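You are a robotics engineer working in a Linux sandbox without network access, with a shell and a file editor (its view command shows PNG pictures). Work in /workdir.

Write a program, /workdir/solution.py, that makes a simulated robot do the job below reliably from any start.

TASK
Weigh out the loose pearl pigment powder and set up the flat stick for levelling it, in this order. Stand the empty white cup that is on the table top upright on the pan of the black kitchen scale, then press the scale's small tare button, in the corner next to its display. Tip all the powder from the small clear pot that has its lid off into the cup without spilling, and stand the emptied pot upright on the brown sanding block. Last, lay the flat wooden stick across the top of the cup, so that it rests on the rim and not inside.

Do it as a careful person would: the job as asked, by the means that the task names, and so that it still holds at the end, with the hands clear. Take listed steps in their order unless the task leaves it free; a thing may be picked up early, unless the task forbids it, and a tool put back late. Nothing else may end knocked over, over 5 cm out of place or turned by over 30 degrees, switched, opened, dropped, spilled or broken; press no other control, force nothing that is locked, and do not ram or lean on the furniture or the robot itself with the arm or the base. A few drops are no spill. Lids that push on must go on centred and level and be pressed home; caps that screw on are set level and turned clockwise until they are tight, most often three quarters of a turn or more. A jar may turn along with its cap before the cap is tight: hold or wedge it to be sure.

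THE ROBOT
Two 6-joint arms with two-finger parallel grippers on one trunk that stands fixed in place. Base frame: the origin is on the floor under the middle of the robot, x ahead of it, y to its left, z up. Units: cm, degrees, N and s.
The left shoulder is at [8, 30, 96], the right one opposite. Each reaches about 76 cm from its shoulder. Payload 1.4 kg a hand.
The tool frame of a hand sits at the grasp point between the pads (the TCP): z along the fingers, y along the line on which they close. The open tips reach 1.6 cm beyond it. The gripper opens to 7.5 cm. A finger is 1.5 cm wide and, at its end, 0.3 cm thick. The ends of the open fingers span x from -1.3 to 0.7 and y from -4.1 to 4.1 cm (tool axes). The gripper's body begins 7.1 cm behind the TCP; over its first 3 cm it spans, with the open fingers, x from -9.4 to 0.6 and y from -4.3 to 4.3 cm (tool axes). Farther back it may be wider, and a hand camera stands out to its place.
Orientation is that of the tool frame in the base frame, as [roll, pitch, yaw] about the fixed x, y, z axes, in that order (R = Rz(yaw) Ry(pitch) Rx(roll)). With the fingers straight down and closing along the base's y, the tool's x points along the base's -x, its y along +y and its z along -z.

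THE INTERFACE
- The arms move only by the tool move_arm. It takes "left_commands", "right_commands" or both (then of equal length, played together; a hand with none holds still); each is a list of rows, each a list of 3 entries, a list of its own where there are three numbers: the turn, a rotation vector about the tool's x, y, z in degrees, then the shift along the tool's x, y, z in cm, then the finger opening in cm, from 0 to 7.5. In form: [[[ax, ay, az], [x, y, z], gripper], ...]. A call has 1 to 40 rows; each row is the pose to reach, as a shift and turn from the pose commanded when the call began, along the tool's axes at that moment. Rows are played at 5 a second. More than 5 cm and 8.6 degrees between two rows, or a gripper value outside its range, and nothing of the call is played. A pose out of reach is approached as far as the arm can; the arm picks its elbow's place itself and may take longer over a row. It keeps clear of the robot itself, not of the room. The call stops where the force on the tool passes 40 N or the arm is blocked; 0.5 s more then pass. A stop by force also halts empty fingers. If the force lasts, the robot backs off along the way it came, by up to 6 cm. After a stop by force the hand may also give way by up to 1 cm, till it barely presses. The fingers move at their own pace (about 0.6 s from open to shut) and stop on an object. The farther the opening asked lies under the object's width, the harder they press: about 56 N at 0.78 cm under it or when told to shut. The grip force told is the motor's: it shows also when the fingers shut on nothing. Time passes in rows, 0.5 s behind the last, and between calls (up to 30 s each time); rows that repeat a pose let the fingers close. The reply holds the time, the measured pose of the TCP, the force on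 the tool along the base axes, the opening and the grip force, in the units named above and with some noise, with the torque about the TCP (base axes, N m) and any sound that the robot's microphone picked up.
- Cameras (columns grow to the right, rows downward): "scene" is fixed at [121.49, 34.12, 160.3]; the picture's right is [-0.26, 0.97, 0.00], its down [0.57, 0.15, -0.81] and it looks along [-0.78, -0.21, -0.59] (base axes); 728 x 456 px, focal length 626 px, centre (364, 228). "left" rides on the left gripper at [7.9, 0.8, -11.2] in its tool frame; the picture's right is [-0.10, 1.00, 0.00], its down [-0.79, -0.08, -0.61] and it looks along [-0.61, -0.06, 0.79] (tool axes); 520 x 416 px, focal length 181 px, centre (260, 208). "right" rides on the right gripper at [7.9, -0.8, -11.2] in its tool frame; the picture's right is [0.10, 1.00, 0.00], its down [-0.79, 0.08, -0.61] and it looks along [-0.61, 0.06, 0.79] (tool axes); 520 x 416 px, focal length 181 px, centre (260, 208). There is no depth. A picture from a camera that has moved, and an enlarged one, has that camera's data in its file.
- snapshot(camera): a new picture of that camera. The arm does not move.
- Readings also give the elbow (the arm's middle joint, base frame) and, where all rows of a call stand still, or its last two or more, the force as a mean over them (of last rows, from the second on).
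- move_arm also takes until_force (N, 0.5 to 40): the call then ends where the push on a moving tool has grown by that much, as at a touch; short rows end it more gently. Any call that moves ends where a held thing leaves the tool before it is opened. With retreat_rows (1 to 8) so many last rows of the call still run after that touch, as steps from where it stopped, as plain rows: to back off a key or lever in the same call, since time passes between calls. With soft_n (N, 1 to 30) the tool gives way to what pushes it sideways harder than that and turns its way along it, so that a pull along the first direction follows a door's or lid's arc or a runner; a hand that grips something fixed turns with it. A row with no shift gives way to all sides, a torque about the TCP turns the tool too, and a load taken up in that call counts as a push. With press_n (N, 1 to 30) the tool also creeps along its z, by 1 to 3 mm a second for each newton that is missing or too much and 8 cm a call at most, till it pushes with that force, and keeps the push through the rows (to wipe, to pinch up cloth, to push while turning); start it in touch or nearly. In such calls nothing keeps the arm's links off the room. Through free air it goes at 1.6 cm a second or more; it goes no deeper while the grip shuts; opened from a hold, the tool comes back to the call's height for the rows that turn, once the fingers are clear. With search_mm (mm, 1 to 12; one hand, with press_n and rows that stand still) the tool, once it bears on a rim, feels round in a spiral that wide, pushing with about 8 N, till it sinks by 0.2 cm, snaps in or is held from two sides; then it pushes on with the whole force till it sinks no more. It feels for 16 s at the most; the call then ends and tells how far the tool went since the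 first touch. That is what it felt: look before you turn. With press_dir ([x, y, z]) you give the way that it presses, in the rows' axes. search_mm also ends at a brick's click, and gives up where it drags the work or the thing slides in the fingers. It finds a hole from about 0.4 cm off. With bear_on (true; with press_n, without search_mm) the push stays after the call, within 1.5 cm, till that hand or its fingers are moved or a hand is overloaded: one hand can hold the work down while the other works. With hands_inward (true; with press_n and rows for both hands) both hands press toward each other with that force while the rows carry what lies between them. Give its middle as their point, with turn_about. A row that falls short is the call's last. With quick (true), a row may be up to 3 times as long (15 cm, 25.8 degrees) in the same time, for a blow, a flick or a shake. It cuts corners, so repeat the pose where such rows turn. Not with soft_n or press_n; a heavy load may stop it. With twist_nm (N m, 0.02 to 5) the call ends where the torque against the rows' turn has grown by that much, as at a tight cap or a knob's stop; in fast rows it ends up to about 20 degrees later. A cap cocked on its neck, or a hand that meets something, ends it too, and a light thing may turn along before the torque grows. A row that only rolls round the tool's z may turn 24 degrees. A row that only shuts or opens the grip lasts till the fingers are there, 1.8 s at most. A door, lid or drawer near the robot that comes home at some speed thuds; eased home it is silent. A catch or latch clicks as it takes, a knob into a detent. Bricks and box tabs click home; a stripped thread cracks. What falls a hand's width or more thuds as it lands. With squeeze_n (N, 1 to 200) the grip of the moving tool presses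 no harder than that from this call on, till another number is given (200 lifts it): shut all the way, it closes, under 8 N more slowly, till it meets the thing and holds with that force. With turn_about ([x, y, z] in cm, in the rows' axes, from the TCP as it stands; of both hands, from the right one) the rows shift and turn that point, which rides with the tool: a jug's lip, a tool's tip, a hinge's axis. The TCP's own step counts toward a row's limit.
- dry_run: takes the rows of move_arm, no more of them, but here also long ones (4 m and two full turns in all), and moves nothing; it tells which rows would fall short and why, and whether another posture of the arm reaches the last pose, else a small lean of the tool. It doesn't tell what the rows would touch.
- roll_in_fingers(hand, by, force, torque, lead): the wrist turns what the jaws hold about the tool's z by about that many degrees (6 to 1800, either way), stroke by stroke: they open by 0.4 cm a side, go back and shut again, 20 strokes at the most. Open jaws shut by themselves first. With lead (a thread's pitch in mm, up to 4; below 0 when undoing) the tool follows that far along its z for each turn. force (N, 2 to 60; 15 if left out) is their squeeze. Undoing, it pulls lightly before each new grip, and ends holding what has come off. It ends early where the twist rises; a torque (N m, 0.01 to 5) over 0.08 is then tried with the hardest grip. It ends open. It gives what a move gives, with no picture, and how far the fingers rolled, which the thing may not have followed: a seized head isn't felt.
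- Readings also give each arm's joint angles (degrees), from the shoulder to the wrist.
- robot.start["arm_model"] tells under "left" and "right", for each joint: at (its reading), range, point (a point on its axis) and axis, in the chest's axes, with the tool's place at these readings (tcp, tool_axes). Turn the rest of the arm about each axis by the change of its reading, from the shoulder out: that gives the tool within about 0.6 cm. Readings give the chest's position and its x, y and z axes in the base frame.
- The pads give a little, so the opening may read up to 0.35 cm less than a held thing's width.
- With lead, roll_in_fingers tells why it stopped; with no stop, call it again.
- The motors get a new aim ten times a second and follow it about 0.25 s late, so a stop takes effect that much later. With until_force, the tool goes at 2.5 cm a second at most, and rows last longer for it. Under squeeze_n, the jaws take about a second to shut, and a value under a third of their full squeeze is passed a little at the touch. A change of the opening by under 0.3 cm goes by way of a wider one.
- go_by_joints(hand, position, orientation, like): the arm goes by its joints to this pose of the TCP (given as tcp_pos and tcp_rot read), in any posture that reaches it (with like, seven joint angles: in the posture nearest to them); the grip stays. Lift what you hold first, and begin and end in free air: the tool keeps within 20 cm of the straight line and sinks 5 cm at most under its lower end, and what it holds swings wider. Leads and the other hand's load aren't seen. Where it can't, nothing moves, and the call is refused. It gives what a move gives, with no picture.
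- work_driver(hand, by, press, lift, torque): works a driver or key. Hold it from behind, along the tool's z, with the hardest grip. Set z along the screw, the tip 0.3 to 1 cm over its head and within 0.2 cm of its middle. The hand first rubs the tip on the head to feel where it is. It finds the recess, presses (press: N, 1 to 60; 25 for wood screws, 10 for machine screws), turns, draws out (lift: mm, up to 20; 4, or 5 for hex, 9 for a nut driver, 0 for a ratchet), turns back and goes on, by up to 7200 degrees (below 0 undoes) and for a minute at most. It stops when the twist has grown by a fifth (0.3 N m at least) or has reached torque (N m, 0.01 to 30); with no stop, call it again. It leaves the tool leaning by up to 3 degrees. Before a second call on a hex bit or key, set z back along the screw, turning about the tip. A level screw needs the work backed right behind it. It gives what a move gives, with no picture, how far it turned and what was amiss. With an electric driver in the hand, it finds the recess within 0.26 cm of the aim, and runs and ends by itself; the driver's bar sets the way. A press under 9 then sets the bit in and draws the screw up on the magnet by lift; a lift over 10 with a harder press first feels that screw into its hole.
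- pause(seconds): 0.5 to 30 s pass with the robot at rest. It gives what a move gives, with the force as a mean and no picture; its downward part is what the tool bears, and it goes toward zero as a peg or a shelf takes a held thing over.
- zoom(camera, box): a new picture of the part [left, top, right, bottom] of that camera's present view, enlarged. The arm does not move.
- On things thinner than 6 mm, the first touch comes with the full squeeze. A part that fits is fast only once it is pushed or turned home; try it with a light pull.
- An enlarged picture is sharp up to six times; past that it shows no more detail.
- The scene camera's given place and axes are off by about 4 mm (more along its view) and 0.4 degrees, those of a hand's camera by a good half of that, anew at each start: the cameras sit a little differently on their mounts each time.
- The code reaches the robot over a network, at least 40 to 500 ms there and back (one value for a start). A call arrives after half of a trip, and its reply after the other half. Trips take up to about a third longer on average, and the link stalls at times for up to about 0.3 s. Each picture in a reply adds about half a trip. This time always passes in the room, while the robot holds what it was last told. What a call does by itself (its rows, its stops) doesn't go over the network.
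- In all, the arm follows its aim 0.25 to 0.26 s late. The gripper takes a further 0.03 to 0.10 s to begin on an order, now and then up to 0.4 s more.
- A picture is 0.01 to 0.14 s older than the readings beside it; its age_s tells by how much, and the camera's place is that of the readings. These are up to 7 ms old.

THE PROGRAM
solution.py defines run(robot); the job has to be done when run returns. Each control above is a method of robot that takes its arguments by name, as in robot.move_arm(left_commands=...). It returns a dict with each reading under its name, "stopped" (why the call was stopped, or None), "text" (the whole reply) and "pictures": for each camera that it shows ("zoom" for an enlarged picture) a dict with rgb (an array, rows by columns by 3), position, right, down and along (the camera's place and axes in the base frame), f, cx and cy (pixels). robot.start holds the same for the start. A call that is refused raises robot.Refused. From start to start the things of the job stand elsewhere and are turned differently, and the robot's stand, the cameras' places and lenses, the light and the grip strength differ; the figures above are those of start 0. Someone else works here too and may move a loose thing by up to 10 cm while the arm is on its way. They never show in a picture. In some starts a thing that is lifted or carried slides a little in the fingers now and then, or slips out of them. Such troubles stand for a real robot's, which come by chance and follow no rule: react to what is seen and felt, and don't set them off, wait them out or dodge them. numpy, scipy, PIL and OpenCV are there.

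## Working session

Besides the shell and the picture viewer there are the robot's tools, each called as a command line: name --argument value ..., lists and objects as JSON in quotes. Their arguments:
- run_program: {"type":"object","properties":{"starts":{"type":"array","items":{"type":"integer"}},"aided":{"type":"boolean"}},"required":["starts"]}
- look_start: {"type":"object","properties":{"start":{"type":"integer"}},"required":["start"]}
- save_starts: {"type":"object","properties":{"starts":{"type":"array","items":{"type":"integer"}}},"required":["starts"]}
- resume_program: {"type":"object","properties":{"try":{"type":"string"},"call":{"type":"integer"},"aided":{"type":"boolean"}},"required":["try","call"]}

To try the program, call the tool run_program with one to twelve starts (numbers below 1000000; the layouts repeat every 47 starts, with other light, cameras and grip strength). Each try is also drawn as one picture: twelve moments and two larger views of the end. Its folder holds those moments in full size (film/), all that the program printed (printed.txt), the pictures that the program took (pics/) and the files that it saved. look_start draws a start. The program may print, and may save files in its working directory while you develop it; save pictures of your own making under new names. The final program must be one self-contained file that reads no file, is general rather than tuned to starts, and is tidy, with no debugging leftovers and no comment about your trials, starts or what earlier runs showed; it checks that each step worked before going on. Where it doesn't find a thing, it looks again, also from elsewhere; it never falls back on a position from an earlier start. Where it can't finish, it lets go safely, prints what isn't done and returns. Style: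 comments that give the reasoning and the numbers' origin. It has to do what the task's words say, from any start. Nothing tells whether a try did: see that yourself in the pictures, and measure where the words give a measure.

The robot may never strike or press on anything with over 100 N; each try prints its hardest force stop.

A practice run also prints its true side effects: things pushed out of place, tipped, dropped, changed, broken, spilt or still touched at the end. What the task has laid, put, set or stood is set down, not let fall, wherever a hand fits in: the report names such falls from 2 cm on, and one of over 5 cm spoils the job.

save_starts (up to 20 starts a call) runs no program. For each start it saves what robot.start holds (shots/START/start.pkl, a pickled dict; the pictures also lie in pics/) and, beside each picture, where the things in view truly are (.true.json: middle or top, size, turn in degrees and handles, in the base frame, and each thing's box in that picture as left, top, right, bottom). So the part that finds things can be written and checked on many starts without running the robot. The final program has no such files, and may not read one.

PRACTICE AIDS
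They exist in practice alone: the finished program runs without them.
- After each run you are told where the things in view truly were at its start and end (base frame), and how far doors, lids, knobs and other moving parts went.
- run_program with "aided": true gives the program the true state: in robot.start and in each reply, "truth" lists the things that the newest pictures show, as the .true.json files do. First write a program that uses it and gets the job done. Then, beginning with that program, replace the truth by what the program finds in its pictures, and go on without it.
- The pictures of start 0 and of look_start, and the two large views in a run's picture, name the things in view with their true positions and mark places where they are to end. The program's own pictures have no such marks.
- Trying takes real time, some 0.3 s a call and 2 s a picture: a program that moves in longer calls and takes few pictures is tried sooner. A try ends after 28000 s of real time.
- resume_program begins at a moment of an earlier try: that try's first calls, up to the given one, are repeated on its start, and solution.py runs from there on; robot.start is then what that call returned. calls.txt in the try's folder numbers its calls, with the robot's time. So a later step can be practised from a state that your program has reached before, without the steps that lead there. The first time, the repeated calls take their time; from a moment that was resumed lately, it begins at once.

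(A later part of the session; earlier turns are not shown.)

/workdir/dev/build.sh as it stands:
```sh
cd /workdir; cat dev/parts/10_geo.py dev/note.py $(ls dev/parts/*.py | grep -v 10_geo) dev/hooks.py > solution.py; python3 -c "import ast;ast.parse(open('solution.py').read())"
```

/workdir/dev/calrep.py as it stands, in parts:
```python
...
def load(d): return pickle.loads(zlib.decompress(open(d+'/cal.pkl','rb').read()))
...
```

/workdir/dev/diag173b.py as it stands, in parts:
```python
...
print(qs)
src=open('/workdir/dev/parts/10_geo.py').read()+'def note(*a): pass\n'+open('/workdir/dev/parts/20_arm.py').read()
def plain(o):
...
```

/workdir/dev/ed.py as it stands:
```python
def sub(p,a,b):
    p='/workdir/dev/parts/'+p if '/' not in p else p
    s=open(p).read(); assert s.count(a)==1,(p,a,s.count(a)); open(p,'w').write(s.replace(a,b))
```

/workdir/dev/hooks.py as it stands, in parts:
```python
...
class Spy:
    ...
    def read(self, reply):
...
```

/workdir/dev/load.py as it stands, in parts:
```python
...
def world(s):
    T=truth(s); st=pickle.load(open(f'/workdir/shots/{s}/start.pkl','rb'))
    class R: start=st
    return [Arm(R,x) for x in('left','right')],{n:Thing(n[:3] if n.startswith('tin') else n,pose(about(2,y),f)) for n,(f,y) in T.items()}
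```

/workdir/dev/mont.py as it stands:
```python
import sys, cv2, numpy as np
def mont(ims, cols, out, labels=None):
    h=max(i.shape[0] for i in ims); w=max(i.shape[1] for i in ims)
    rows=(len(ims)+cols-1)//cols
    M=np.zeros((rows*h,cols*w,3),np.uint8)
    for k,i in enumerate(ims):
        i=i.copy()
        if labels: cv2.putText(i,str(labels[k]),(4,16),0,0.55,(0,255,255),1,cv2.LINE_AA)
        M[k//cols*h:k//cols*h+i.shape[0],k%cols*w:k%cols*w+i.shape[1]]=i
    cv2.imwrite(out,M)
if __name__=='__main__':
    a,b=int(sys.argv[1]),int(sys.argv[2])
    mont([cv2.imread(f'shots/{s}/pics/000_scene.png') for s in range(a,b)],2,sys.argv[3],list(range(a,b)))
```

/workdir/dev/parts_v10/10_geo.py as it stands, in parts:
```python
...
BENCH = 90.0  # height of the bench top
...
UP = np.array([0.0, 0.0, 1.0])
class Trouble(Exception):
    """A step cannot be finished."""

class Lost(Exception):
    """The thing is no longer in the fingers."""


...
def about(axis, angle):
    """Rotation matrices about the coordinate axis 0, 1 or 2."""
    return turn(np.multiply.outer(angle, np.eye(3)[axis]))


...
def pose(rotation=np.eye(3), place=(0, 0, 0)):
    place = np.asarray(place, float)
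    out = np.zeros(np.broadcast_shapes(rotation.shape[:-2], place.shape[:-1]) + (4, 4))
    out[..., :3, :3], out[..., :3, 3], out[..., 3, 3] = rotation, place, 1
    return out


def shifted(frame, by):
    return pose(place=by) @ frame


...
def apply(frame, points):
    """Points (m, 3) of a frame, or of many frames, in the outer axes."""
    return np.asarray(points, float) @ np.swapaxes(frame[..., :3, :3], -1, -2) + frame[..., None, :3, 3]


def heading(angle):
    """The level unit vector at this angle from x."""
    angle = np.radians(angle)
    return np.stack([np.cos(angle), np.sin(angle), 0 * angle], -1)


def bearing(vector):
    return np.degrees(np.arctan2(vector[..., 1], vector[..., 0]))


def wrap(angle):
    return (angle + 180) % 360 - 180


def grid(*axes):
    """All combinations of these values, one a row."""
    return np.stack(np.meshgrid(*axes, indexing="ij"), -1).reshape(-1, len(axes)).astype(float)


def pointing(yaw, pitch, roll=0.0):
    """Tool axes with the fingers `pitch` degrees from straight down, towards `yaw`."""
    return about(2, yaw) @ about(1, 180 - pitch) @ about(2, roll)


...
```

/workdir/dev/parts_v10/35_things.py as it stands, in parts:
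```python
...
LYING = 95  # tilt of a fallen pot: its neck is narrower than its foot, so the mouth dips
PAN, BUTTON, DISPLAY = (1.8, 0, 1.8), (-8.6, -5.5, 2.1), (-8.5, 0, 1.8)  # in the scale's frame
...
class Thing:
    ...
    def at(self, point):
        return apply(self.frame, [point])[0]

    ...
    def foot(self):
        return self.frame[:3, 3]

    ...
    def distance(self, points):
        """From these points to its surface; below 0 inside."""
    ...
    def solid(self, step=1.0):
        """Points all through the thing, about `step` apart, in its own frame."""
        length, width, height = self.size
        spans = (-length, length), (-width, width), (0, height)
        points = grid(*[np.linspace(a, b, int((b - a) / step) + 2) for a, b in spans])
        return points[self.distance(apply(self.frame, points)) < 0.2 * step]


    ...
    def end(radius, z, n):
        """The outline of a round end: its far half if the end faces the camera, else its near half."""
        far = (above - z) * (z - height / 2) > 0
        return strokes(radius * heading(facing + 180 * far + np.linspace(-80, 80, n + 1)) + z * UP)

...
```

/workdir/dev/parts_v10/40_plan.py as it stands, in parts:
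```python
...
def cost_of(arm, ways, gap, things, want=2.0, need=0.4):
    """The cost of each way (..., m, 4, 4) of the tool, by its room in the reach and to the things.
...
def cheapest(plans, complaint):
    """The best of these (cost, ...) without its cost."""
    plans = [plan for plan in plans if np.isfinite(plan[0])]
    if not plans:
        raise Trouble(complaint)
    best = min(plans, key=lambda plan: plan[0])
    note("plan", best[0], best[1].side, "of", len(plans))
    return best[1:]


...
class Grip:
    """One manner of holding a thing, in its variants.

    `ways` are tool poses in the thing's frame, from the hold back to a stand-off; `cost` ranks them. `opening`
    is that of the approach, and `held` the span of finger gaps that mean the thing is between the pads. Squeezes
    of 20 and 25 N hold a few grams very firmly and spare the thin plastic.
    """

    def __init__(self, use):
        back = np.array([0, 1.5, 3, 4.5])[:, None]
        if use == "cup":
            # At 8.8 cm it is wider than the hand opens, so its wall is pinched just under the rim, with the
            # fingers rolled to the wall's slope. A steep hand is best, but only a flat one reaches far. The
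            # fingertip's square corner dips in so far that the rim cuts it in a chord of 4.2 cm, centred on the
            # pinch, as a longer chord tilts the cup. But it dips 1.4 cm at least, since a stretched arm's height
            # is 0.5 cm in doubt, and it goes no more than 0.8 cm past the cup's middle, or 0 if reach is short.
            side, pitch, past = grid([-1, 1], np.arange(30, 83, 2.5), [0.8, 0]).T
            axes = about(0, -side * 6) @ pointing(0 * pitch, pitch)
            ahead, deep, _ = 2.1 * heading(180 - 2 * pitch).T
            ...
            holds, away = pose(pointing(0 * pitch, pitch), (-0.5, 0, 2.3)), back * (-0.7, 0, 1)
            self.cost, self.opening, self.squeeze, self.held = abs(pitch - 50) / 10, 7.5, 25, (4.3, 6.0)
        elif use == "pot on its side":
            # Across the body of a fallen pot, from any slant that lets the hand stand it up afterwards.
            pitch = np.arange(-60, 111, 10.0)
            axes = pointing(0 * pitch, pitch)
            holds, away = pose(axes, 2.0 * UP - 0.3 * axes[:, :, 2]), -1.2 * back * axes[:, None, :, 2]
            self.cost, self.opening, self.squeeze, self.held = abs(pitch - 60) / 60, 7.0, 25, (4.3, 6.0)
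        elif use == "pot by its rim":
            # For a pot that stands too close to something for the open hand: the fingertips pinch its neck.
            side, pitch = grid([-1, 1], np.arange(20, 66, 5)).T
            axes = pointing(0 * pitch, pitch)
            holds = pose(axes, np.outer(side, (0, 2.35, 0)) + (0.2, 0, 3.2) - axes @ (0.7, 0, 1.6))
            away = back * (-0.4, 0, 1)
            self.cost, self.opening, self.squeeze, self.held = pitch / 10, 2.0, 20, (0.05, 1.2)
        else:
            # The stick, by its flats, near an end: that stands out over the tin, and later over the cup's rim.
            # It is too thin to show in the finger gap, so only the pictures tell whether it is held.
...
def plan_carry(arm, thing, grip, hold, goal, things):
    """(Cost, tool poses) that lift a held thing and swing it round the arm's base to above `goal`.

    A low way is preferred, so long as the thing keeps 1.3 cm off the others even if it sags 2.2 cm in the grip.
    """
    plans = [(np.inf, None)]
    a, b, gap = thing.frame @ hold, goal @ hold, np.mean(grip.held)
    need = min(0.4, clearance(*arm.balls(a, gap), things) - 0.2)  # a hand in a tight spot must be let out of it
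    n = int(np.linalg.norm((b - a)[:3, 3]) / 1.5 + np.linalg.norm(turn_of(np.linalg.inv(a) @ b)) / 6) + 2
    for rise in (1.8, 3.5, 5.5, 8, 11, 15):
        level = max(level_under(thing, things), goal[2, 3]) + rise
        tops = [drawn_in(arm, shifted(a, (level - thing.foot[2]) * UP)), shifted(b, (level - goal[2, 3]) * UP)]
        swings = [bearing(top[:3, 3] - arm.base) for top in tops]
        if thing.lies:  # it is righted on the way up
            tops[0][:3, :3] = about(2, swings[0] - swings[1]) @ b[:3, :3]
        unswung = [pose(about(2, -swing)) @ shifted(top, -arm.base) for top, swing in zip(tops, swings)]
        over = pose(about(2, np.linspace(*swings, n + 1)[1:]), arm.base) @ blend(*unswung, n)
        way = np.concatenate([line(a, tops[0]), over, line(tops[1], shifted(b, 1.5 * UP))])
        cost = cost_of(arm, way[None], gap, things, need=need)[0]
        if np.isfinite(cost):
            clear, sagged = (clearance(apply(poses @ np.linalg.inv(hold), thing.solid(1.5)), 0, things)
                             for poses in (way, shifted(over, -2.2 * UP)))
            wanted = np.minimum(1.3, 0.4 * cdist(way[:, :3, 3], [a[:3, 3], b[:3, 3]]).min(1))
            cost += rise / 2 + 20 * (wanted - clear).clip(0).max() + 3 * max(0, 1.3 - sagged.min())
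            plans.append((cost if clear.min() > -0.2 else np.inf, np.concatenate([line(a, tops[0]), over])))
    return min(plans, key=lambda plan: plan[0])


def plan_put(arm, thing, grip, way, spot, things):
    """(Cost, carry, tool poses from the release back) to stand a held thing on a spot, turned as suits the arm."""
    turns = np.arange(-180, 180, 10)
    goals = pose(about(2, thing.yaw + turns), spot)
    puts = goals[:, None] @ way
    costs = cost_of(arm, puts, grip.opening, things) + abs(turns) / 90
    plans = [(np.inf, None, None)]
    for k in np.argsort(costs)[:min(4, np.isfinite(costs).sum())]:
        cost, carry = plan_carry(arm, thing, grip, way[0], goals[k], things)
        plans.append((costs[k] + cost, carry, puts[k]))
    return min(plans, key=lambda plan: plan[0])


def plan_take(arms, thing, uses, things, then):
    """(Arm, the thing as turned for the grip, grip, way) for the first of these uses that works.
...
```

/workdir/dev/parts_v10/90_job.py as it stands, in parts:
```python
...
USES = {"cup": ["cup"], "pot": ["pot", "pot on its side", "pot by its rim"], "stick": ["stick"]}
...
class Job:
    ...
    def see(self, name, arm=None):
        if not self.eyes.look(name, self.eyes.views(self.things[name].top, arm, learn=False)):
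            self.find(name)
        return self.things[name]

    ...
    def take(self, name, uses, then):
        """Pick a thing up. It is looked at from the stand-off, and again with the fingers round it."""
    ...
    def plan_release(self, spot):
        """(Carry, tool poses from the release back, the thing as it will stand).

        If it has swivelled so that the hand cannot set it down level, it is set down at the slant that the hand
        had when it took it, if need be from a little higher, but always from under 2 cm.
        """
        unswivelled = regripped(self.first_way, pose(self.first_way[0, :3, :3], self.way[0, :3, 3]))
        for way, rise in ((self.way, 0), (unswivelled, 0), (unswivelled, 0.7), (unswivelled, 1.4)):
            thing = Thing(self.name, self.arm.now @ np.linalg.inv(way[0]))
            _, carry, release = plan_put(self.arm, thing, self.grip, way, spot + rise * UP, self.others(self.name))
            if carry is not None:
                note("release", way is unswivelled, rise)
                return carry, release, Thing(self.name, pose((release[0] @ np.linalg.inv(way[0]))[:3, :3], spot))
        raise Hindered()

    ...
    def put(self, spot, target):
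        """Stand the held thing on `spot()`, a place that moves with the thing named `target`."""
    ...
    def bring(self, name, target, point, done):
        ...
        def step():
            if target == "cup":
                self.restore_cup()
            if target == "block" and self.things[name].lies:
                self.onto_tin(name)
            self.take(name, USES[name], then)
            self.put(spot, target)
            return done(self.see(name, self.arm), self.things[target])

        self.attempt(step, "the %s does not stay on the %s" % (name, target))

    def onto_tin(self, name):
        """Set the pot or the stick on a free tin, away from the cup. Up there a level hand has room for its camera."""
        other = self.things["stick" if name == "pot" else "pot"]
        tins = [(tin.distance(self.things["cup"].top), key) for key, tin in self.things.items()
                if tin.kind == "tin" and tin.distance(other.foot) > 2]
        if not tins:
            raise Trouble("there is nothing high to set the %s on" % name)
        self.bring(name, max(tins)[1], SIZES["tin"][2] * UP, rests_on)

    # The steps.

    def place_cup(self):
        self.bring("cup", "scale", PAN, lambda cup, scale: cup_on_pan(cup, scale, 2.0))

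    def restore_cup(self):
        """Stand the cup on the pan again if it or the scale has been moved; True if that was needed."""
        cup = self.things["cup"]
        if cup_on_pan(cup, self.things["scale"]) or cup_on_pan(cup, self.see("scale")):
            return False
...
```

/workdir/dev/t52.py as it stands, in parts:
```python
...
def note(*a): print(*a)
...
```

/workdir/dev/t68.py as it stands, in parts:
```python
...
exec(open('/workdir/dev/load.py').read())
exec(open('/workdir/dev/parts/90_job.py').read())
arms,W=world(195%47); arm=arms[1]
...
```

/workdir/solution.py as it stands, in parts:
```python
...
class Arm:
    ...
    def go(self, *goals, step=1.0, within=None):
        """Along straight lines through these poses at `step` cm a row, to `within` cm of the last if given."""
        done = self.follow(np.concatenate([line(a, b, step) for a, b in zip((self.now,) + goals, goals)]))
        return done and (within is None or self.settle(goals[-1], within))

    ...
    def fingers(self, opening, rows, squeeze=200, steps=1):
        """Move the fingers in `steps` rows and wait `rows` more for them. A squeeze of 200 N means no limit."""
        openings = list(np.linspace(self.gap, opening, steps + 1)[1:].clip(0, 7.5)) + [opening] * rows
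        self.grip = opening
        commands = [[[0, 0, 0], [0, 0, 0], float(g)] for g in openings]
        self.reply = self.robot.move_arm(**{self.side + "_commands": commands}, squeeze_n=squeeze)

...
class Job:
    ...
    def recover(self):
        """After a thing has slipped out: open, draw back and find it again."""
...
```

```bash
cd /workdir; python3 - <<'E'
import sys
sys.path.insert(0,'/workdir/dev')
from ed import sub
sub('40_plan.py','''    of 20 and 25 N hold a few grams very firmly and spare the thin plastic.
    """

    def __init__(self, use):
        back = np.array([0, 1.5, 3, 4.5])[:, None]
''','''    of 20 and 25 N hold a few grams very firmly and spare the thin plastic. All but one set the thing down upright.
    """

    def __init__(self, use):
        self.upright = use != "pot left lying"
        back = np.array([0, 1.5, 3, 4.5])[:, None]
''')
sub('40_plan.py','''        elif use == "pot by its rim":
''','''        elif use == "pot left lying":
            # For one that lies out of reach of that grip: across its body from any slant, or else end to end.
            pitch, roll = np.r_[grid(np.arange(-150, 151, 15), [0]), grid([90], [-90, 90])].T
            axes = pointing(0 * pitch, pitch, roll)
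            holds, away = pose(axes, 2.1 * UP - 0.3 * axes[:, :, 2]), -1.2 * back * axes[:, None, :, 2]
            self.cost, self.opening, self.squeeze, self.held = abs(roll) / 30, 7.0, 25, (3.8, 6.0)
        elif use == "pot by its rim":
''')
sub('40_plan.py','''        if thing.lies:  # it is righted on the way up''','''        if thing.lies and grip.upright:  # it is righted on the way up''')
sub('40_plan.py','''    """(Cost, carry, tool poses from the release back) to stand a held thing on a spot, turned as suits the arm."""
    turns = np.arange(-180, 180, 10)
    goals = pose(about(2, thing.yaw + turns), spot)
    puts = goals[:, None] @ way
    costs = cost_of(arm, puts, grip.opening, things) + abs(turns) / 90
''','''    """(Cost, carry, tool poses from the release back) to set a held thing on a spot, turned as suits the arm.

    A pot that stays on its side should have its mouth to the arm, since it is easiest to right from there.
    """
    turns = np.arange(-180, 180, 10)
    stance = pose(about(2, thing.yaw)) if grip.upright else pose(thing.frame[:3, :3], thing.size[0] * UP)
    goals = pose(about(2, turns), spot) @ stance
    puts = goals[:, None] @ way
    costs = cost_of(arm, puts, grip.opening, things) + abs(turns) / 90
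    costs += 3 * (1 + goals[:, :3, 2] @ heading(bearing(spot - arm.base))) * (not grip.upright)
''')
sub('90_job.py','''                return carry, release, Thing(self.name, pose((release[0] @ np.linalg.inv(way[0]))[:3, :3], spot))''',
'''                return carry, release, Thing(self.name, shifted(release[0] @ np.linalg.inv(way[0]), -rise * UP))''')
sub('90_job.py','''            self.take(name, USES[name], then)
            self.put(spot, target)
''','''            try:
                self.take(name, USES[name], then)
            except NoPlan:
                if not self.things[name].lies:
                    raise
                self.draw_nearer()
                return False
            self.put(spot, target)
''')
sub('90_job.py','''    # The steps.
''','''    def draw_nearer(self):
        """Lay the fallen pot down again, in the open and near an arm: a hand can right it only within 40 to 48 cm."""
        others = self.others("pot")

        def spot(arm):
            """7 cm from the bench's near edge, with 12 cm of room for the open hand if possible."""
            places = grid([self.eyes.cal.map.front + 7], arm.base[1] + np.arange(-21, 22, 3), [BENCH])
            room = np.min([thing.distance(places) for thing in others], 0).clip(max=12)
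            return places[np.argmax(room - np.linalg.norm(places - arm.base, axis=1))]

        self.take("pot", ["pot left lying"], lambda arm, *hold: plan_put(arm, *hold, spot(arm), others)[0])
        self.put(lambda: spot(self.arm), "pot")
        self.see("pot", self.arm)

    # The steps.
''')
sub('10_geo.py','''class Lost(Exception):''','''class NoPlan(Trouble):
    """No arm can do it, as things stand."""


class Lost(Exception):''')
sub('40_plan.py','''        raise Trouble(complaint)
    best''','''        raise NoPlan(complaint)
    best''')
E
cat > dev/t69.py <<'E'
__name__='x'
exec(open('/workdir/dev/load.py').read())
exec(open('/workdir/dev/parts/90_job.py').read())
def lying(x,y,h): return Thing('pot',pose(about(2,h),(x,y,BENCH))@pose(about(1,LYING),(-2.2,0,2.8)))
rnd=np.random.default_rng(int(sys.argv[1])); res=[]
S=[int(d.split('/')[-1]) for d in glob.glob('/workdir/shots/*') if d.split('/')[-1].isdigit() and int(d.split('/')[-1])<47]
t0=time.time()
while len(res)<int(sys.argv[2]):
    s=int(rnd.choice(S)); arms,W=world(s); W['cup']=Thing('cup',pose(place=W['scale'].at(PAN))); del W['pot']
    others=list(W.values()); front=W['scale'].foot[0]-16
    p=W['tinR'].foot+(rnd.normal(2,8),rnd.normal(-8,9),0); t=lying(p[0],p[1],rnd.uniform(-180,180))
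    if p[0]<front+3 or min(o.distance(apply(t.frame,t.solid())).min() for o in others)<0: continue
    tin=W['tinR']
    def right(t):
        try: return plan_take(arms,t,USES['pot'],others,lambda a,*h:plan_put(a,*h,tin.top,others)[0])
        except Trouble: return None
    def spot(arm):
        places = grid([front + 7], arm.base[1] + np.arange(-21, 22, 3), [BENCH])
        room = np.min([thing.distance(places) for thing in others], 0).clip(max=12)
        return places[np.argmax(room - np.linalg.norm(places - arm.base, axis=1))]
    r='direct'
    if not right(t):
        try:
            arm,tt,grip,way=plan_take(arms,t,['pot left lying'],others,lambda a,*h:plan_put(a,*h,spot(a),others)[0])
            c,carry,rel=plan_put(arm,tt,grip,way,spot(arm),others)
            t2=Thing('pot',rel[0]@np.linalg.inv(way[0]))
            r=('two' if right(t2) else 'moved only')+(' end' if abs(way[0][2,1])>.5 else '')
        except Trouble: r='none'
    res.append(r)
    if r in('none','moved only','moved only end'): print(s,r,'d %.0f'%np.linalg.norm((t.foot-arms[1].base)[:2]),'h %.0f'%bearing(t.frame[:3,2]),'room %.1f'%min(o.distance(apply(t.frame,t.solid())).min() for o in others), spot(arms[1]), t2.foot if 'moved' in r else '', bearing(t2.frame[:3,2]) if 'moved' in r else '')
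import collections; print(collections.Counter(res),time.time()-t0)
E
python3 dev/t69.py 0 100
```

```text
5 moved only d 59 h 173 room 5.5 [ 47. -42.  90.] [ 47.  -42.   92.8] 173.1007219594428
15 none d 64 h 140 room 1.1 [ 42.   -29.99  90.  ]  
31 none d 62 h -150 room 3.4 [ 37.   -36.01  90.  ]  
44 none d 62 h -108 room 2.4 [ 47. -39.  90.]  
0 none d 70 h -142 room 3.8 [ 42.   -38.99  90.  ]  
44 none d 73 h 162 room 13.5 [ 47. -39.  90.]  
5 moved only d 55 h -126 room 0.9 [ 47. -42.  90.] [ 47.  -42.   92.8] 173.55504440369924
16 none d 55 h 116 room 1.2 [ 37.   -35.99  90.  ]  
38 moved only d 58 h -174 room 5.6 [ 42.   -48.02  90.  ] [ 42.   -48.02  92.8 ] 165.7570226284859
43 none d 66 h -56 room 4.4 [ 42.   -29.99  90.  ]  
46 none d 57 h -87 room 0.1 [ 42.   -38.98  90.  ]  
29 none d 64 h 165 room 6.7 [ 42. -33.  90.]  
14 none d 62 h 34 room 4.9 [ 42. -42.  90.]  
28 none d 69 h 4 room 9.8 [ 47.   -45.02  90.  ]  
22 none d 71 h -114 room 6.3 [ 47.   -36.02  90.  ]  
41 moved only d 58 h 130 room 4.5 [ 47. -30.  90.] [ 47.  -30.   92.8] 159.85250743716398
33 none d 64 h 148 room 3.6 [ 37.   -30.01  90.  ]  
32 moved only d 55 h 173 room 1.6 [ 47.   -30.02  90.  ] [ 47.   -30.02  92.8 ] 173.49936952561427
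41 none d 65 h 98 room 4.7 [ 47. -30.  90.]  
33 none d 73 h 149 room 16.4 [ 37.   -30.01  90.  ]  
17 none d 60 h -154 room 1.9 [ 42. -30.  90.]  
24 none d 60 h 3 room 5.1 [ 42.   -33.01  90.  ]  
45 none d 72 h 176 room 2.7 [ 42.   -39.01  90.  ]  
5 none d 61 h -149 room 0.8 [ 47. -42.  90.]  
34 moved only d 48 h 91 room 1.2 [ 47. -24.  90.] [ 47.  -24.   92.8] 171.2407538902059
36 none d 46 h 73 room 0.9 [ 42.   -41.99  90.  ]  
5 none d 64 h -166 room 3.8 [ 47. -42.  90.]  
5 none d 65 h 12 room 1.2 [ 47. -42.  90.]  
43 none d 58 h -111 room 2.6 [ 42.   -29.99  90.  ]  
36 none d 69 h -38 room 9.1 [ 42.   -41.99  90.  ]  
28 moved only end d 48 h 52 room 2.0 [ 47.   -45.02  90.  ] [ 47.   -45.02  92.8 ] 151.73371434891175
32 none d 71 h 27 room 10.1 [ 47.   -30.02  90.  ]  
27 none d 58 h 94 room 0.0 [ 42. -33.  90.]  
0 moved only end d 51 h 70 room 0.1 [ 42.   -38.99  90.  ] [ 42.   -38.99  92.8 ] 149.8344355327383
11 none d 71 h -13 room 13.6 [ 42.   -29.98  90.  ]  
30 none d 65 h -47 room 1.6 [ 47.   -26.99  90.  ]  
6 none d 61 h -40 room 6.4 [ 42. -39.  90.]  
0 none d 61 h 142 room 2.4 [ 42.   -38.99  90.  ]  
33 none d 65 h 104 room 3.8 [ 37.   -30.01  90.  ]  
34 moved only d 64 h -153 room 7.8 [ 47. -24.  90.] [ 47.  -24.   92.8] -162.95222984579792
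32 moved only end d 52 h 28 room 5.8 [ 47.   -30.02  90.  ] [ 47.   -30.02  92.8 ] 167.68675152185435
41 moved only d 51 h 45 room 1.5 [ 47. -30.  90.] [ 47.  -30.   92.8] 64.60500149808836
31 none d 59 h -42 room 8.3 [ 37.   -36.01  90.  ]  
0 none d 68 h 159 room 7.1 [ 42.   -38.99  90.  ]  
32 moved only d 54 h -175 room 0.1 [ 47.   -30.02  90.  ] [ 47.   -30.02  92.8 ] -175.0543708980677
19 none d 81 h 180 room 8.3 [ 47. -36.  90.]  
11 none d 67 h 62 room 5.2 [ 42.   -29.98  90.  ]  
4 moved only d 62 h -172 room 1.6 [ 47.   -38.99  90.  ] [ 47.   -38.99  92.8 ] 178.13979099687685
46 none d 56 h 59 room 1.9 [ 42.   -38.98  90.  ]  
43 none d 56 h -81 room 1.0 [ 42.   -29.99  90.  ]  
22 moved only end d 54 h -93 room 3.1 [ 47.   -36.02  90.  ] [ 47.   -36.02  92.8 ] -172.9149303870314
4 none d 69 h 140 room 0.3 [ 47.   -38.99  90.  ]  
37 none d 66 h -75 room 5.7 [ 47. -36.  90.]  
0 moved only end d 49 h 101 room 5.0 [ 42.   -38.99  90.  ] [ 42.   -38.99  92.8 ] 151.26989548218847
14 none d 61 h -29 room 10.4 [ 42. -42.  90.]  
6 none d 67 h 162 room 5.4 [ 42. -39.  90.]  
Counter({'none': 41, 'direct': 25, 'two': 18, 'moved only': 10, 'moved only end': 5, 'two end': 1}) 23.243946313858032
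```

```bash
cd /workdir; cat > dev/t70.py <<'E'
__name__='x'
exec(open('/workdir/dev/load.py').read())
exec(open('/workdir/dev/parts/90_job.py').read())
def lying(x,y,h): return Thing('pot',pose(about(2,h),(x,y,BENCH))@pose(about(1,LYING),(-2.2,0,2.8)))
arms,W=world(5); arm=arms[1]
print('pick only / with put, free bench')
for d in (44,48,52,56,60,64,68):
    row=[]
    for h in range(0,181,20):
        t=lying(8+d,-35,h); x=''
        for then in (lambda *a:0, lambda a,*h:plan_put(a,*h,np.array([47,-33,90.]),[])[0]):
            try: r=plan_take([arm],t,['pot left lying'],[],then); x+='e' if abs(r[3][0][2,1])>.5 else 'a'
            except Trouble: x+='-'
        row.append(x)
    print(d,*row)
W['cup']=Thing('cup',pose(place=W['scale'].at(PAN))); del W['pot']; others=list(W.values())
t=Thing('pot',pose(about(2,173),(47,-42,BENCH))@pose(about(1,LYING),(0,0,2.8)))
def then(arm,thing,grip,way):
    c=plan_put(arm,thing,grip,way,W['tinR'].top,others)[0]; print('   ',arm.side,grip.opening,np.round((thing.frame@way[0])[:3,2],2),way[0][:3,2],c); return c
try: plan_take(arms,t,USES['pot'],others,then)
except Trouble as e: print(e)
print({n:x.foot for n,x in W.items()})
E
python3 dev/t70.py
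```

```text
pick only / with put, free bench
44 aa ae ae aa aa aa aa aa aa aa
48 aa ae ae ae ae aa aa aa aa aa
52 aa aa ae ae ee aa aa aa aa aa
56 aa aa ae ee ee ee aa aa aa aa
60 aa aa aa ee ee ee ae aa aa aa
64 aa aa aa -- ee ee -- -- aa aa
68 -- -- -- -- -- -- -- -- -- --
    right 7.0 [ 0.57 -0.07 -0.82] [-0.87  0.   -0.5 ] inf
    right 7.0 [ 0.7  -0.09 -0.71] [-0.77  0.   -0.64] inf
    right 7.0 [ 0.81 -0.1  -0.57] [-0.64  0.   -0.77] inf
no arm can both take the pot and bring it where it is to go
{'cup': array([57.8,  9.5, 91.8]), 'block': array([ 49.1, -25.5,  90. ]), 'stick': array([ 53. ,  34.5, 101.8]), 'scale': array([56. ,  9.5, 90. ]), 'tinL': array([53. , 34.5, 90. ]), 'tinR': array([60. , -7.5, 90. ]), 'lid': array([47. , -7.5, 90. ])}
```

```bash
cd /workdir; cat > dev/t71.py <<'E'
__name__='x'
exec(open('/workdir/dev/load.py').read())
exec(open('/workdir/dev/parts/90_job.py').read())
H=range(-180,180,30); ok=np.zeros((2,len(H))); n=0
for s in range(0,47,2):
    try: arms,W=world(s)
    except Exception: continue
    W['cup']=Thing('cup',pose(place=W['scale'].at(PAN))); del W['pot']; others=list(W.values()); front=W['scale'].foot[0]-16
    arm=arms[1]
    places = grid([front + 7], arm.base[1] + np.arange(-21, 22, 3), [BENCH])
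    room = np.min([thing.distance(places) for thing in others], 0).clip(max=12)
    p=places[np.argmax(room - np.linalg.norm(places - arm.base, axis=1))]; n+=1
    for k,h in enumerate(H):
        t=Thing('pot',pose(about(2,h+bearing(p-arm.base)),p)@pose(about(1,LYING),(0,0,2.8)))
        for j,tin in enumerate(('tinR','block')):
            try: plan_take(arms,t,USES['pot'],others,lambda a,*hh:plan_put(a,*hh,W[tin].top,others)[0]); ok[j,k]+=1
            except Trouble: pass
print(n,list(H)); print(ok)
E
time python3 dev/t71.py
```

```text
24 [-180, -150, -120, -90, -60, -30, 0, 30, 60, 90, 120, 150]
[[10. 12. 24. 24. 24. 19.  9. 15. 18. 24. 24. 15.]
 [22. 22. 24. 23. 18.  0.  0.  0.  4. 18. 24. 22.]]
real	1m53.081s
user	1m52.684s
sys	0m0.460s
```

```bash
cd /workdir; python3 - <<'E'
import sys
sys.path.insert(0,'/workdir/dev')
from ed import sub
sub('40_plan.py','''    A pot that stays on its side should have its mouth to the arm, since it is easiest to right from there.
''','''    A pot that stays on its side is laid across the line of reach, with its mouth 25 degrees towards the arm.
    From there a quarter turn of the wrist rights it.
''')
sub('40_plan.py','''    costs += 3 * (1 + goals[:, :3, 2] @ heading(bearing(spot - arm.base))) * (not grip.upright)
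''','''    if not grip.upright:
        costs += abs(abs(wrap(bearing(goals[:, :3, 2]) - bearing(spot - arm.base))) - 115) / 10
''')
sub('90_job.py','''            if target == "block" and self.things[name].lies:
                self.onto_tin(name)
            try:
                self.take(name, USES[name], then)
            except NoPlan:
                if not self.things[name].lies:
                    raise
                self.draw_nearer()
                return False
''','''            try:
                self.take(name, USES[name], then)
            except NoPlan:
                if not self.things[name].lies:
                    raise
                if target == "block":  # a fallen pot may need a level hand to right it
                    self.onto_tin(name)
                else:
                    self.draw_nearer()
                return False
''')
s=open('/workdir/dev/t69.py').read()
s=s.replace('''        try: return plan_take(arms,t,USES['pot'],others,lambda a,*h:plan_put(a,*h,tin.top,others)[0])
        except Trouble: return None''','''        for tin in (W['block'],W['tinR']):
            try: return plan_take(arms,t,USES['pot'],others,lambda a,*h:plan_put(a,*h,tin.top,others)[0])
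            except Trouble: pass''')
s=s.replace("rnd.normal(2,8),rnd.normal(-8,9)","rnd.normal(0,7),rnd.normal(-8,9)")
open('/workdir/dev/t69.py','w').write(s)
E
python3 dev/t69.py 0 100
```

```text
44 none d 59 h -108 room 1.9 [ 47. -39.  90.]  
0 none d 67 h -142 room 0.5 [ 42.   -38.99  90.  ]  
44 none d 69 h 162 room 9.8 [ 47. -39.  90.]  
29 none d 61 h 165 room 3.8 [ 42. -33.  90.]  
14 none d 59 h 34 room 1.8 [ 42. -42.  90.]  
22 none d 67 h -114 room 2.7 [ 47.   -36.02  90.  ]  
33 none d 62 h 148 room 1.9 [ 37.   -30.01  90.  ]  
41 none d 62 h 98 room 2.6 [ 47. -30.  90.]  
31 none d 62 h -40 room 11.0 [ 37.   -36.01  90.  ]  
17 none d 58 h -154 room 0.8 [ 42. -30.  90.]  
24 none d 57 h 3 room 1.7 [ 42.   -33.01  90.  ]  
3 none d 64 h 173 room 1.3 [ 47.   -27.01  90.  ]  
36 none d 46 h 73 room 0.7 [ 42.   -41.99  90.  ]  
43 none d 55 h -111 room 1.9 [ 42.   -29.99  90.  ]  
36 none d 65 h -38 room 5.1 [ 42.   -41.99  90.  ]  
11 none d 67 h -13 room 10.0 [ 42.   -29.98  90.  ]  
6 none d 58 h -40 room 3.5 [ 42. -39.  90.]  
0 none d 59 h 142 room 0.6 [ 42.   -38.99  90.  ]  
33 none d 62 h 104 room 2.5 [ 37.   -30.01  90.  ]  
20 none d 59 h 63 room 4.2 [ 42. -51.  90.]  
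41 moved only d 50 h 45 room 2.0 [ 47. -30.  90.] [ 47.  -30.   92.8] 64.60500149808836
31 none d 55 h -42 room 5.5 [ 37.   -36.01  90.  ]  
0 none d 64 h 159 room 4.1 [ 42.   -38.99  90.  ]  
19 none d 78 h 180 room 4.3 [ 47. -36.  90.]  
11 none d 64 h 62 room 2.3 [ 42.   -29.98  90.  ]  
43 none d 54 h -81 room 0.5 [ 42.   -29.99  90.  ]  
1 moved only d 39 h -13 room 0.3 [ 42. -39.  90.] [ 42.  -39.   92.8] 57.175146841863864
37 none d 63 h -75 room 3.5 [ 47. -36.  90.]  
14 none d 57 h -29 room 7.8 [ 42. -42.  90.]  
6 none d 64 h 162 room 2.2 [ 42. -39.  90.]  
26 none d 69 h -105 room 3.7 [ 47.   -45.02  90.  ]  
Counter({'direct': 39, 'none': 29, 'two': 26, 'two end': 4, 'moved only': 2}) 32.898000717163086
```

```bash
cd /workdir; cat dev/force2.py; tail -8 dev/hooks.py; cat > dev/force3.py <<'E'

_pp = Job.place_pot
def pp(self):
    if not getattr(self, "dropped", False):
        self.dropped = True
        spot = self.things["block"].top
        self.take("pot", ["pot"], lambda arm, thing, grip, way: plan_put(arm, thing, grip, way, spot, self.others("pot"))[0])
        rnd = np.random.default_rng(int(abs(self.things["block"].foot[1]) * 1000))
        tin = min((t for t in self.others() if t.kind == "tin"), key=lambda t: t.distance(self.things["pot"].foot))
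        to = tin.top + 6.2 * heading(rnd.uniform(-95, -55)) - self.things["pot"].foot
        self.arm.go(shifted(self.arm.now, to * (1, 1, 0)))
        self.arm.fingers(7.5, 6)
        note("DROPPED ON PURPOSE")
        self.recover()
    _pp(self)
Job.place_pot = pp
E
sh dev/build.sh; cat dev/force3.py >> solution.py
```

```text
def force2():
    lift = Job.lift
    done = set()
    def lift2(self, arm, name, grip, way):
        r = lift(self, arm, name, grip, way)
        key = name, self.emptied
        if r and key not in done and name == "cup":
            done.add(key); note("FORCED PUT BACK", key)
            raise Hindered()
        return r
    Job.lift = lift2
    def stop(self): raise Trouble("end of this test")
    Job.tare = stop
force2()
hook()
_run = run
def run(robot):
    try:
        _run(Spy(robot))
    except Exception:
        note(traceback.format_exc()); print(traceback.format_exc()[-300:])
    note("END cpu", time.process_time(), "MB", __import__("resource").getrusage(0).ru_maxrss // 1000)
```

run_program --starts '[7,3,4,6,10,8]' --aided true

```text
start 7: the program ran to its end; ended at 431 s after 153 calls; force stops 0; side effects: pearl pot tipped; pearl pot was dropped, not set down; picture: runs/064_start7/film.png
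truly, at the start (base frame, cm): mixing cup middle [67.8, 21.2, 94.7], turned 80.0 degrees; kitchen scale pan top [52.8, 3.1, 91.8], turned -90.0 degrees; kitchen scale tare button middle [42.4, -2.4, 91.9], slid to -0.0 (shut 0.0, open 0.2); pearl pigment pot middle [53.4, -13.5, 104.0], turned -21.0 degrees; sanding block middle [50.7, -31.5, 91.5], turned 148.0 degrees; stir stick middle [48.0, 28.1, 101.9], turned -105.0 degrees; gloss paint tin middle [48.0, 28.1, 95.9], turned -90.0 degrees; lid middle [42.0, -13.9, 90.5], turned -90.0 degrees; gloss paint tin middle [55.0, -13.9, 95.9], turned -90.0 degrees; kitchen scale middle [51.0, 3.1, 90.9], turned -90.0 degrees; mixing drawer middle [56.5, -41.8, 76.5], slid to 0.0 (shut 0.0, open 38.0); glove drawer middle [56.4, 9.5, 76.5], slid to 0.0 (shut 0.0, open 38.0)
truly, at the end (base frame, cm): mixing cup middle [52.7, 2.7, 96.5], turned 75.0 degrees; kitchen scale tare button middle [42.4, -2.4, 91.9], slid to -0.0 (shut 0.0, open 0.2); pearl pigment pot middle [55.9, -23.0, 92.6], turned 7.0 degrees; sanding block middle [50.7, -31.5, 91.5], turned 148.0 degrees; stir stick middle [48.0, 28.1, 101.9], turned -105.0 degrees
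truly, parts that move: kitchen scale tare button slides from 0 (shut) to 2 (open) mm: -0 at the start, -0 to 1.8 on the way, -0 at the end; mixing drawer slides from 0 (shut) to 380 (open) mm: 0 at the start, 0 to 0 on the way, 0 at the end; glove drawer slides from 0 (shut) to 380 (open) mm: 0 at the start, 0 to 0 on the way, 0 at the end
Stopped: the pot slipped out of the fingers and was not found in a pose to be picked up from. Not done: standing the pot on the block, laying the stick across the cup, the last check.

start 3: the program ran to its end; ended at 447 s after 156 calls; force stops 0; side effects: pearl pot tipped; pearl pot was dropped, not set down; picture: runs/064_start3/film.png
truly, at the start (base frame, cm): mixing cup middle [66.0, 25.6, 94.7], turned -90.0 degrees; kitchen scale pan top [57.8, 9.6, 91.8], turned -90.0 degrees; kitchen scale tare button middle [47.4, 4.1, 91.9], slid to -0.0 (shut 0.0, open 0.2); pearl pigment pot middle [61.6, -8.9, 104.0], turned 94.0 degrees; sanding block middle [64.3, -29.6, 91.5], turned 176.0 degrees; stir stick middle [53.0, 34.6, 101.9], turned -105.0 degrees; gloss paint tin middle [53.0, 34.6, 95.9], turned -90.0 degrees; lid middle [47.0, -7.4, 90.5], turned -90.0 degrees; kitchen scale middle [56.0, 9.6, 90.9], turned -90.0 degrees; gloss paint tin middle [60.0, -7.4, 95.9], turned -90.0 degrees; glove drawer middle [61.4, -5.5, 76.5], slid to 0.0 (shut 0.0, open 38.0); clamp drawer middle [61.5, 55.2, 76.5], slid to 0.0 (shut 0.0, open 38.0); mixing drawer middle [61.5, -56.8, 76.5], slid to 0.0 (shut 0.0, open 38.0)
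truly, at the end (base frame, cm): mixing cup middle [57.7, 9.9, 96.5], turned -98.0 degrees; kitchen scale tare button middle [47.4, 4.1, 91.9], slid to -0.0 (shut 0.0, open 0.2); sanding block middle [64.3, -29.6, 91.5], turned 176.0 degrees; stir stick middle [53.0, 34.6, 101.9], turned -105.0 degrees
truly, parts that move: kitchen scale tare button slides from 0 (shut) to 2 (open) mm: -0 at the start, -0 to 1.5 on the way, -0 at the end; glove drawer slides from 0 (shut) to 380 (open) mm: 0 at the start, 0 to 0 on the way, 0 at the end; clamp drawer slides from 0 (shut) to 380 (open) mm: 0 at the start, 0 to 0 on the way, 0 at the end; mixing drawer slides from 0 (shut) to 380 (open) mm: 0 at the start, 0 to 0 on the way, 0 at the end
Stopped: the pot slipped out of the fingers and was not found in a pose to be picked up from. Not done: standing the pot on the block, laying the stick across the cup, the last check.

start 4: the program ran to its end; ended at 458 s after 160 calls; force stops 0; side effects: pearl pot tipped; pearl pot was dropped, not set down; picture: runs/064_start4/film.png
truly, at the start (base frame, cm): mixing cup middle [71.6, 20.4, 94.7], turned -98.0 degrees; kitchen scale pan top [57.8, 5.2, 91.8], turned -90.0 degrees; kitchen scale tare button middle [47.4, -0.3, 91.9], slid to -0.0 (shut 0.0, open 0.2); pearl pigment pot middle [60.0, -11.8, 104.0], turned -90.0 degrees; sanding block middle [56.4, -24.9, 91.5], turned -17.0 degrees; stir stick middle [53.0, 30.2, 101.9], turned -105.0 degrees; gloss paint tin middle [53.0, 30.2, 95.9], turned -90.0 degrees; lid middle [47.0, -11.8, 90.5], turned -90.0 degrees; gloss paint tin middle [60.0, -11.8, 95.9], turned -90.0 degrees; kitchen scale middle [56.0, 5.2, 90.9], turned -90.0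 degrees; glove drawer middle [61.4, -5.5, 76.5], slid to 0.0 (shut 0.0, open 38.0); clamp drawer middle [61.5, 55.2, 76.5], slid to 0.0 (shut 0.0, open 38.0); mixing drawer middle [61.5, -56.8, 76.5], slid to 0.0 (shut 0.0, open 38.0)
truly, at the end (base frame, cm): mixing cup middle [57.7, 5.0, 96.5], turned -100.0 degrees; kitchen scale pan top [57.8, 5.2, 91.8], turned -90.0 degrees; kitchen scale tare button middle [47.4, -0.3, 91.9], slid to -0.0 (shut 0.0, open 0.2); pearl pigment pot middle [69.1, -23.4, 92.2], turned 145.0 degrees; sanding block middle [56.4, -24.9, 91.5], turned -17.0 degrees; stir stick middle [53.0, 30.2, 101.9], turned -105.0 degrees
truly, parts that move: kitchen scale tare button slides from 0 (shut) to 2 (open) mm: -0 at the start, -0 to 1.1 on the way, -0 at the end; glove drawer slides from 0 (shut) to 380 (open) mm: 0 at the start, 0 to 0 on the way, 0 at the end; clamp drawer slides from 0 (shut) to 380 (open) mm: 0 at the start, 0 to 0 on the way, 0 at the end; mixing drawer slides from 0 (shut) to 380 (open) mm: 0 at the start, 0 to 0 on the way, 0 at the end
Stopped: no arm can both take the pot and bring it where it is to go. Not done: standing the pot on the block, laying the stick across the cup, the last check.

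start 6: the program ran to its end; ended at 654 s after 261 calls; force stops 0; side effects: none; picture: runs/064_start6/film.png
truly, at the start (base frame, cm): mixing cup middle [69.5, 15.6, 94.7], turned -66.0 degrees; kitchen scale pan top [52.8, 11.9, 91.8], turned -90.0 degrees; kitchen scale tare button middle [42.4, 6.4, 91.9], slid to -0.0 (shut 0.0, open 0.2); pearl pigment pot middle [55.1, -3.4, 104.0], turned 2.0 degrees; sanding block middle [54.0, -25.9, 91.5], turned -96.0 degrees; stir stick middle [48.0, 36.9, 101.9], turned -105.0 degrees; gloss paint tin middle [48.0, 36.9, 95.9], turned -90.0 degrees; kitchen scale middle [51.0, 11.9, 90.9], turned -90.0 degrees; lid middle [42.0, -5.1, 90.5], turned -90.0 degrees; glove drawer middle [56.4, -10.5, 76.5], slid to 0.0 (shut 0.0, open 38.0); gloss paint tin middle [55.0, -5.1, 95.9], turned -90.0 degrees; clamp drawer middle [56.5, 50.2, 76.5], slid to 0.0 (shut 0.0, open 38.0); mixing drawer middle [56.5, -61.8, 76.5], slid to 0.0 (shut 0.0, open 38.0)
truly, at the end (base frame, cm): mixing cup middle [52.1, 11.8, 96.5], turned -62.0 degrees; kitchen scale pan top [52.8, 11.9, 91.8], turned -90.0 degrees; kitchen scale tare button middle [42.4, 6.4, 91.9], slid to -0.0 (shut 0.0, open 0.2); pearl pigment pot middle [54.2, -25.6, 95.2], turned -166.0 degrees; sanding block middle [54.0, -25.9, 91.5], turned -96.0 degrees; stir stick middle [51.8, 11.9, 101.4], turned -114.0 degrees; gloss paint tin middle [48.0, 36.9, 95.9], turned -90.0 degrees
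truly, parts that move: kitchen scale tare button slides from 0 (shut) to 2 (open) mm: -0 at the start, -0 to 2 on the way, -0 at the end; glove drawer slides from 0 (shut) to 380 (open) mm: 0 at the start, 0 to 0 on the way, 0 at the end; clamp drawer slides from 0 (shut) to 380 (open) mm: 0 at the start, 0 to 0 on the way, 0 at the end; mixing drawer slides from 0 (shut) to 380 (open) mm: 0 at the start, 0 to 0 on the way, 0 at the end
Done: the powder is in the tared cup, the pot is on the block and the stick lies across the rim.

start 10: the program ran to its end; ended at 450 s after 151 calls; force stops 0; side effects: pearl pot tipped; pearl pot was dropped, not set down; picture: runs/064_start10/film.png
truly, at the start (base frame, cm): mixing cup middle [70.7, 18.0, 94.7], turned -97.0 degrees; kitchen scale pan top [57.8, 0.5, 91.8], turned -90.0 degrees; kitchen scale tare button middle [47.4, -5.0, 91.9], slid to -0.0 (shut 0.0, open 0.2); pearl pigment pot middle [59.6, -17.5, 104.0], turned 178.0 degrees; sanding block middle [51.4, -27.2, 91.5], turned -2.0 degrees; stir stick middle [53.0, 25.5, 101.9], turned -105.0 degrees; lid middle [47.0, -16.5, 90.5], turned -90.0 degrees; gloss paint tin middle [53.0, 25.5, 95.9], turned -90.0 degrees; gloss paint tin middle [60.0, -16.5, 95.9], turned -90.0 degrees; mixing drawer middle [61.5, -46.8, 76.5], slid to 0.0 (shut 0.0, open 38.0); kitchen scale middle [56.0, 0.5, 90.9], turned -90.0 degrees; glove drawer middle [61.4, 4.5, 76.5], slid to 0.0 (shut 0.0, open 38.0)
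truly, at the end (base frame, cm): mixing cup middle [57.4, 0.5, 96.5], turned -98.0 degrees; kitchen scale tare button middle [47.4, -5.0, 91.9], slid to -0.0 (shut 0.0, open 0.2); sanding block middle [51.4, -27.2, 91.5], turned -2.0 degrees; stir stick middle [53.0, 25.5, 101.9], turned -105.0 degrees
truly, parts that move: kitchen scale tare button slides from 0 (shut) to 2 (open) mm: -0 at the start, -0 to 2 on the way, -0 at the end; mixing drawer slides from 0 (shut) to 380 (open) mm: 0 at the start, 0 to 0 on the way, 0 at the end; glove drawer slides from 0 (shut) to 380 (open) mm: 0 at the start, 0 to 0 on the way, 0 at the end
Stopped: the pot slipped out of the fingers and was not found in a pose to be picked up from. Not done: standing the pot on the block, laying the stick across the cup, the last check.

start 8: the program ran to its end; ended at 415 s after 152 calls; force stops 0; side effects: pearl pot tipped; pearl pot was dropped, not set down; picture: runs/064_start8/film.png
truly, at the start (base frame, cm): mixing cup middle [66.0, 39.0, 94.7], turned -90.0 degrees; kitchen scale tare button middle [47.4, 17.5, 91.9], slid to -0.0 (shut 0.0, open 0.2); pearl pigment pot middle [59.4, 7.1, 104.0], turned 136.0 degrees; sanding block middle [67.4, -11.0, 91.5], turned -64.0 degrees; stir stick middle [53.0, 48.0, 101.9], turned -105.0 degrees; kitchen scale middle [56.0, 23.0, 90.9], turned -90.0 degrees; lid middle [47.0, 6.0, 90.5], turned -90.0 degrees; gloss paint tin middle [53.0, 48.0, 95.9], turned -90.0 degrees; gloss paint tin middle [60.0, 6.0, 95.9], turned -90.0 degrees; mixing drawer middle [61.5, -51.8, 76.5], slid to 0.0 (shut 0.0, open 38.0); glove drawer middle [61.4, -0.5, 76.5], slid to 0.0 (shut 0.0, open 38.0); clamp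 drawer middle [61.5, 60.2, 76.5], slid to 0.0 (shut 0.0, open 38.0)
truly, at the end (base frame, cm): mixing cup middle [57.8, 22.9, 96.5], turned -82.0 degrees; kitchen scale pan top [57.8, 23.0, 91.8], turned -90.0 degrees; kitchen scale tare button middle [47.4, 17.5, 91.9], slid to -0.0 (shut 0.0, open 0.2); pearl pigment pot middle [59.5, -8.6, 92.2], turned -169.0 degrees; sanding block middle [67.4, -11.0, 91.5], turned -64.0 degrees; stir stick middle [53.0, 48.0, 101.9], turned -105.0 degrees; gloss paint tin middle [53.0, 48.0, 95.9], turned -90.0 degrees
truly, parts that move: kitchen scale tare button slides from 0 (shut) to 2 (open) mm: -0 at the start, -0 to 1.8 on the way, -0 at the end; mixing drawer slides from 0 (shut) to 380 (open) mm: 0 at the start, 0 to 0 on the way, 0 at the end; glove drawer slides from 0 (shut) to 380 (open) mm: 0 at the start, 0 to 0 on the way, 0 at the end; clamp drawer slides from 0 (shut) to 380 (open) mm: 0 at the start, 0 to 0 on the way, 0 at the end
Stopped: the pot slipped out of the fingers and was not found in a pose to be picked up from. Not done: standing the pot on the block, laying the stick across the cup, the last check.
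```

```bash
cd /workdir; for d in runs/064_*; do echo == $d; sed -n '/DROPPED/,$p' $d/log.txt | grep -E "TRUTH pot|seek|plan|HINDER|LOST|gap" | cut -c1-200 | head -14; done; python3 - <<'E'
import cv2,glob,sys
sys.path.insert(0,'dev')
from mont import mont
ims=[];lab=[]
for d in sorted(glob.glob('runs/064_*')):
    f=sorted(glob.glob(d+'/film/*.png'))[-1]; im=cv2.imread(f); ims.append(cv2.resize(im,(640,400))); lab.append(d[5:])
mont(ims,3,'dev/m0.png',lab)
E
```

```text
== runs/064_start10
LOST pot None 7.49
seek pot [(array([ 70.76, -27.77,  90.  ]), 0.01, np.False_), (array([60.34, 12.04, 92.8 ]), 0.12, np.True_)]
seek pot [(array([ 70.76, -27.77,  90.  ]), 0.01, np.False_), (array([59.69, -8.35, 94.6 ]), 0.11, np.True_)]
seek pot [(array([64.57,  6.51, 91.8 ]), -0.09, np.False_), (array([ 54.24, -27.99,  95.8 ]), 0.13, np.True_)]
== runs/064_start3
LOST pot None 7.47
    TRUTH pot [ 61.6 -15.7  92.6] [89.1, 96.1] -151.0 95
seek pot [(array([ 62.48, -19.1 ,  90.  ]), -0.05, np.False_), (array([42.85,  4.25, 92.8 ]), 0.18, np.True_)]
seek pot [(array([ 64.98, -17.44,  90.  ]), -0.07, np.False_), (array([81.65, 52.21, 92.8 ]), 0.11, np.True_)]
seek pot [(array([58.24,  1.  , 91.8 ]), -0.03, np.False_), (array([61.1 ,  1.53, 94.6 ]), 0.08, np.True_)]
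== runs/064_start4
LOST pot None 7.49
seek pot [(array([47.69, 41.43, 90.  ]), -0.05, np.False_), (array([60.7 , -0.53, 94.6 ]), 0.16, np.True_)]
seek pot [(array([47.69, 41.43, 90.  ]), -0.05, np.False_), (array([60.75, -0.53, 94.6 ]), 0.16, np.True_)]
    arm, self.things[name], grip, way = plan_take(self.arms, self.things[name], uses, self.others(name), then)
  File "solution.py", line 1334, in plan_take
    return cheapest(plans, "no arm can both take the %s and bring it where it is to go" % thing.kind)
    arm, self.things[name], grip, way = plan_take(self.arms, self.things[name], uses, self.others(name), then)
  File "solution.py", line 1334, in plan_take
    return cheapest(plans, "no arm can both take the %s and bring it where it is to go" % thing.kind)
    self.take("pot", ["pot left lying"], lambda arm, *hold: plan_put(arm, *hold, spot(arm), others)[0])
    arm, self.things[name], grip, way = plan_take(self.arms, self.things[name], uses, self.others(name), then)
  File "solution.py", line 1334, in plan_take
    return cheapest(plans, "no arm can both take the %s and bring it where it is to go" % thing.kind)
== runs/064_start6
LOST pot None 7.5
seek pot [(array([58.41,  7.83, 91.8 ]), 0.06, np.False_), (array([ 53.48, -12.28,  92.8 ]), 0.37, np.True_)]
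seek pot [(array([ 64.06, -12.61,  90.  ]), -0.04, np.False_), (array([69.37, -8.78, 92.8 ]), 0.12, np.True_)]
seek pot [(array([54.75,  6.1 , 91.8 ]), -0.08, np.False_), (array([ 53.86, -18.65,  92.8 ]), 0.27, np.True_)]
plan 16.32300049694771 right of 4
plan 14.473327052337225 right of 3
gap 5.08
    TRUTH pot [ 54.  -14.   94.6] [90.6, 98.6] -11.0 94
    TRUTH pot [ 40.2 -40.6 100.7] [96.7, 104.7] -42.0 95
    TRUTH pot [ 40.1 -40.6  93.3] [89.3, 97.3] -42.0 95
    TRUTH pot [ 40.2 -40.6  93.9] [89.9, 97.9] -42.0 95
    TRUTH pot [ 40.2 -40.6  93. ] [89.0, 97.0] -42.0 95
    TRUTH pot [ 40.1 -40.3  92.6] [88.5, 96.7] -42.0 95
plan 11.983241269006104 right of 5
== runs/064_start7
LOST pot None 7.51
seek pot [(array([46.54, -8.31, 90.  ]), 0.0, np.False_), (array([84.11, 43.03, 92.8 ]), 0.15, np.True_)]
seek pot [(array([46.54, -8.31, 90.  ]), 0.0, np.False_), (array([84.11, 43.03, 92.8 ]), 0.15, np.True_)]
seek pot [(array([59.91, -2.69, 91.8 ]), -0.01, np.False_), (array([38.16, 22.89, 92.8 ]), 0.13, np.True_)]
== runs/064_start8
LOST pot None 7.5
seek pot [(array([53.44, 17.1 , 91.8 ]), -0.02, np.False_), (array([60.42, 35.64, 92.8 ]), 0.11, np.True_)]
seek pot [(array([46.32, 67.21, 90.  ]), -0.03, np.False_), (array([54.05, 36.68, 92.8 ]), 0.14, np.True_)]
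seek pot [(array([66.41, 19.55, 91.8 ]), -0.09, np.False_), (array([54.05, 36.68, 92.8 ]), 0.14, np.True_)]
```

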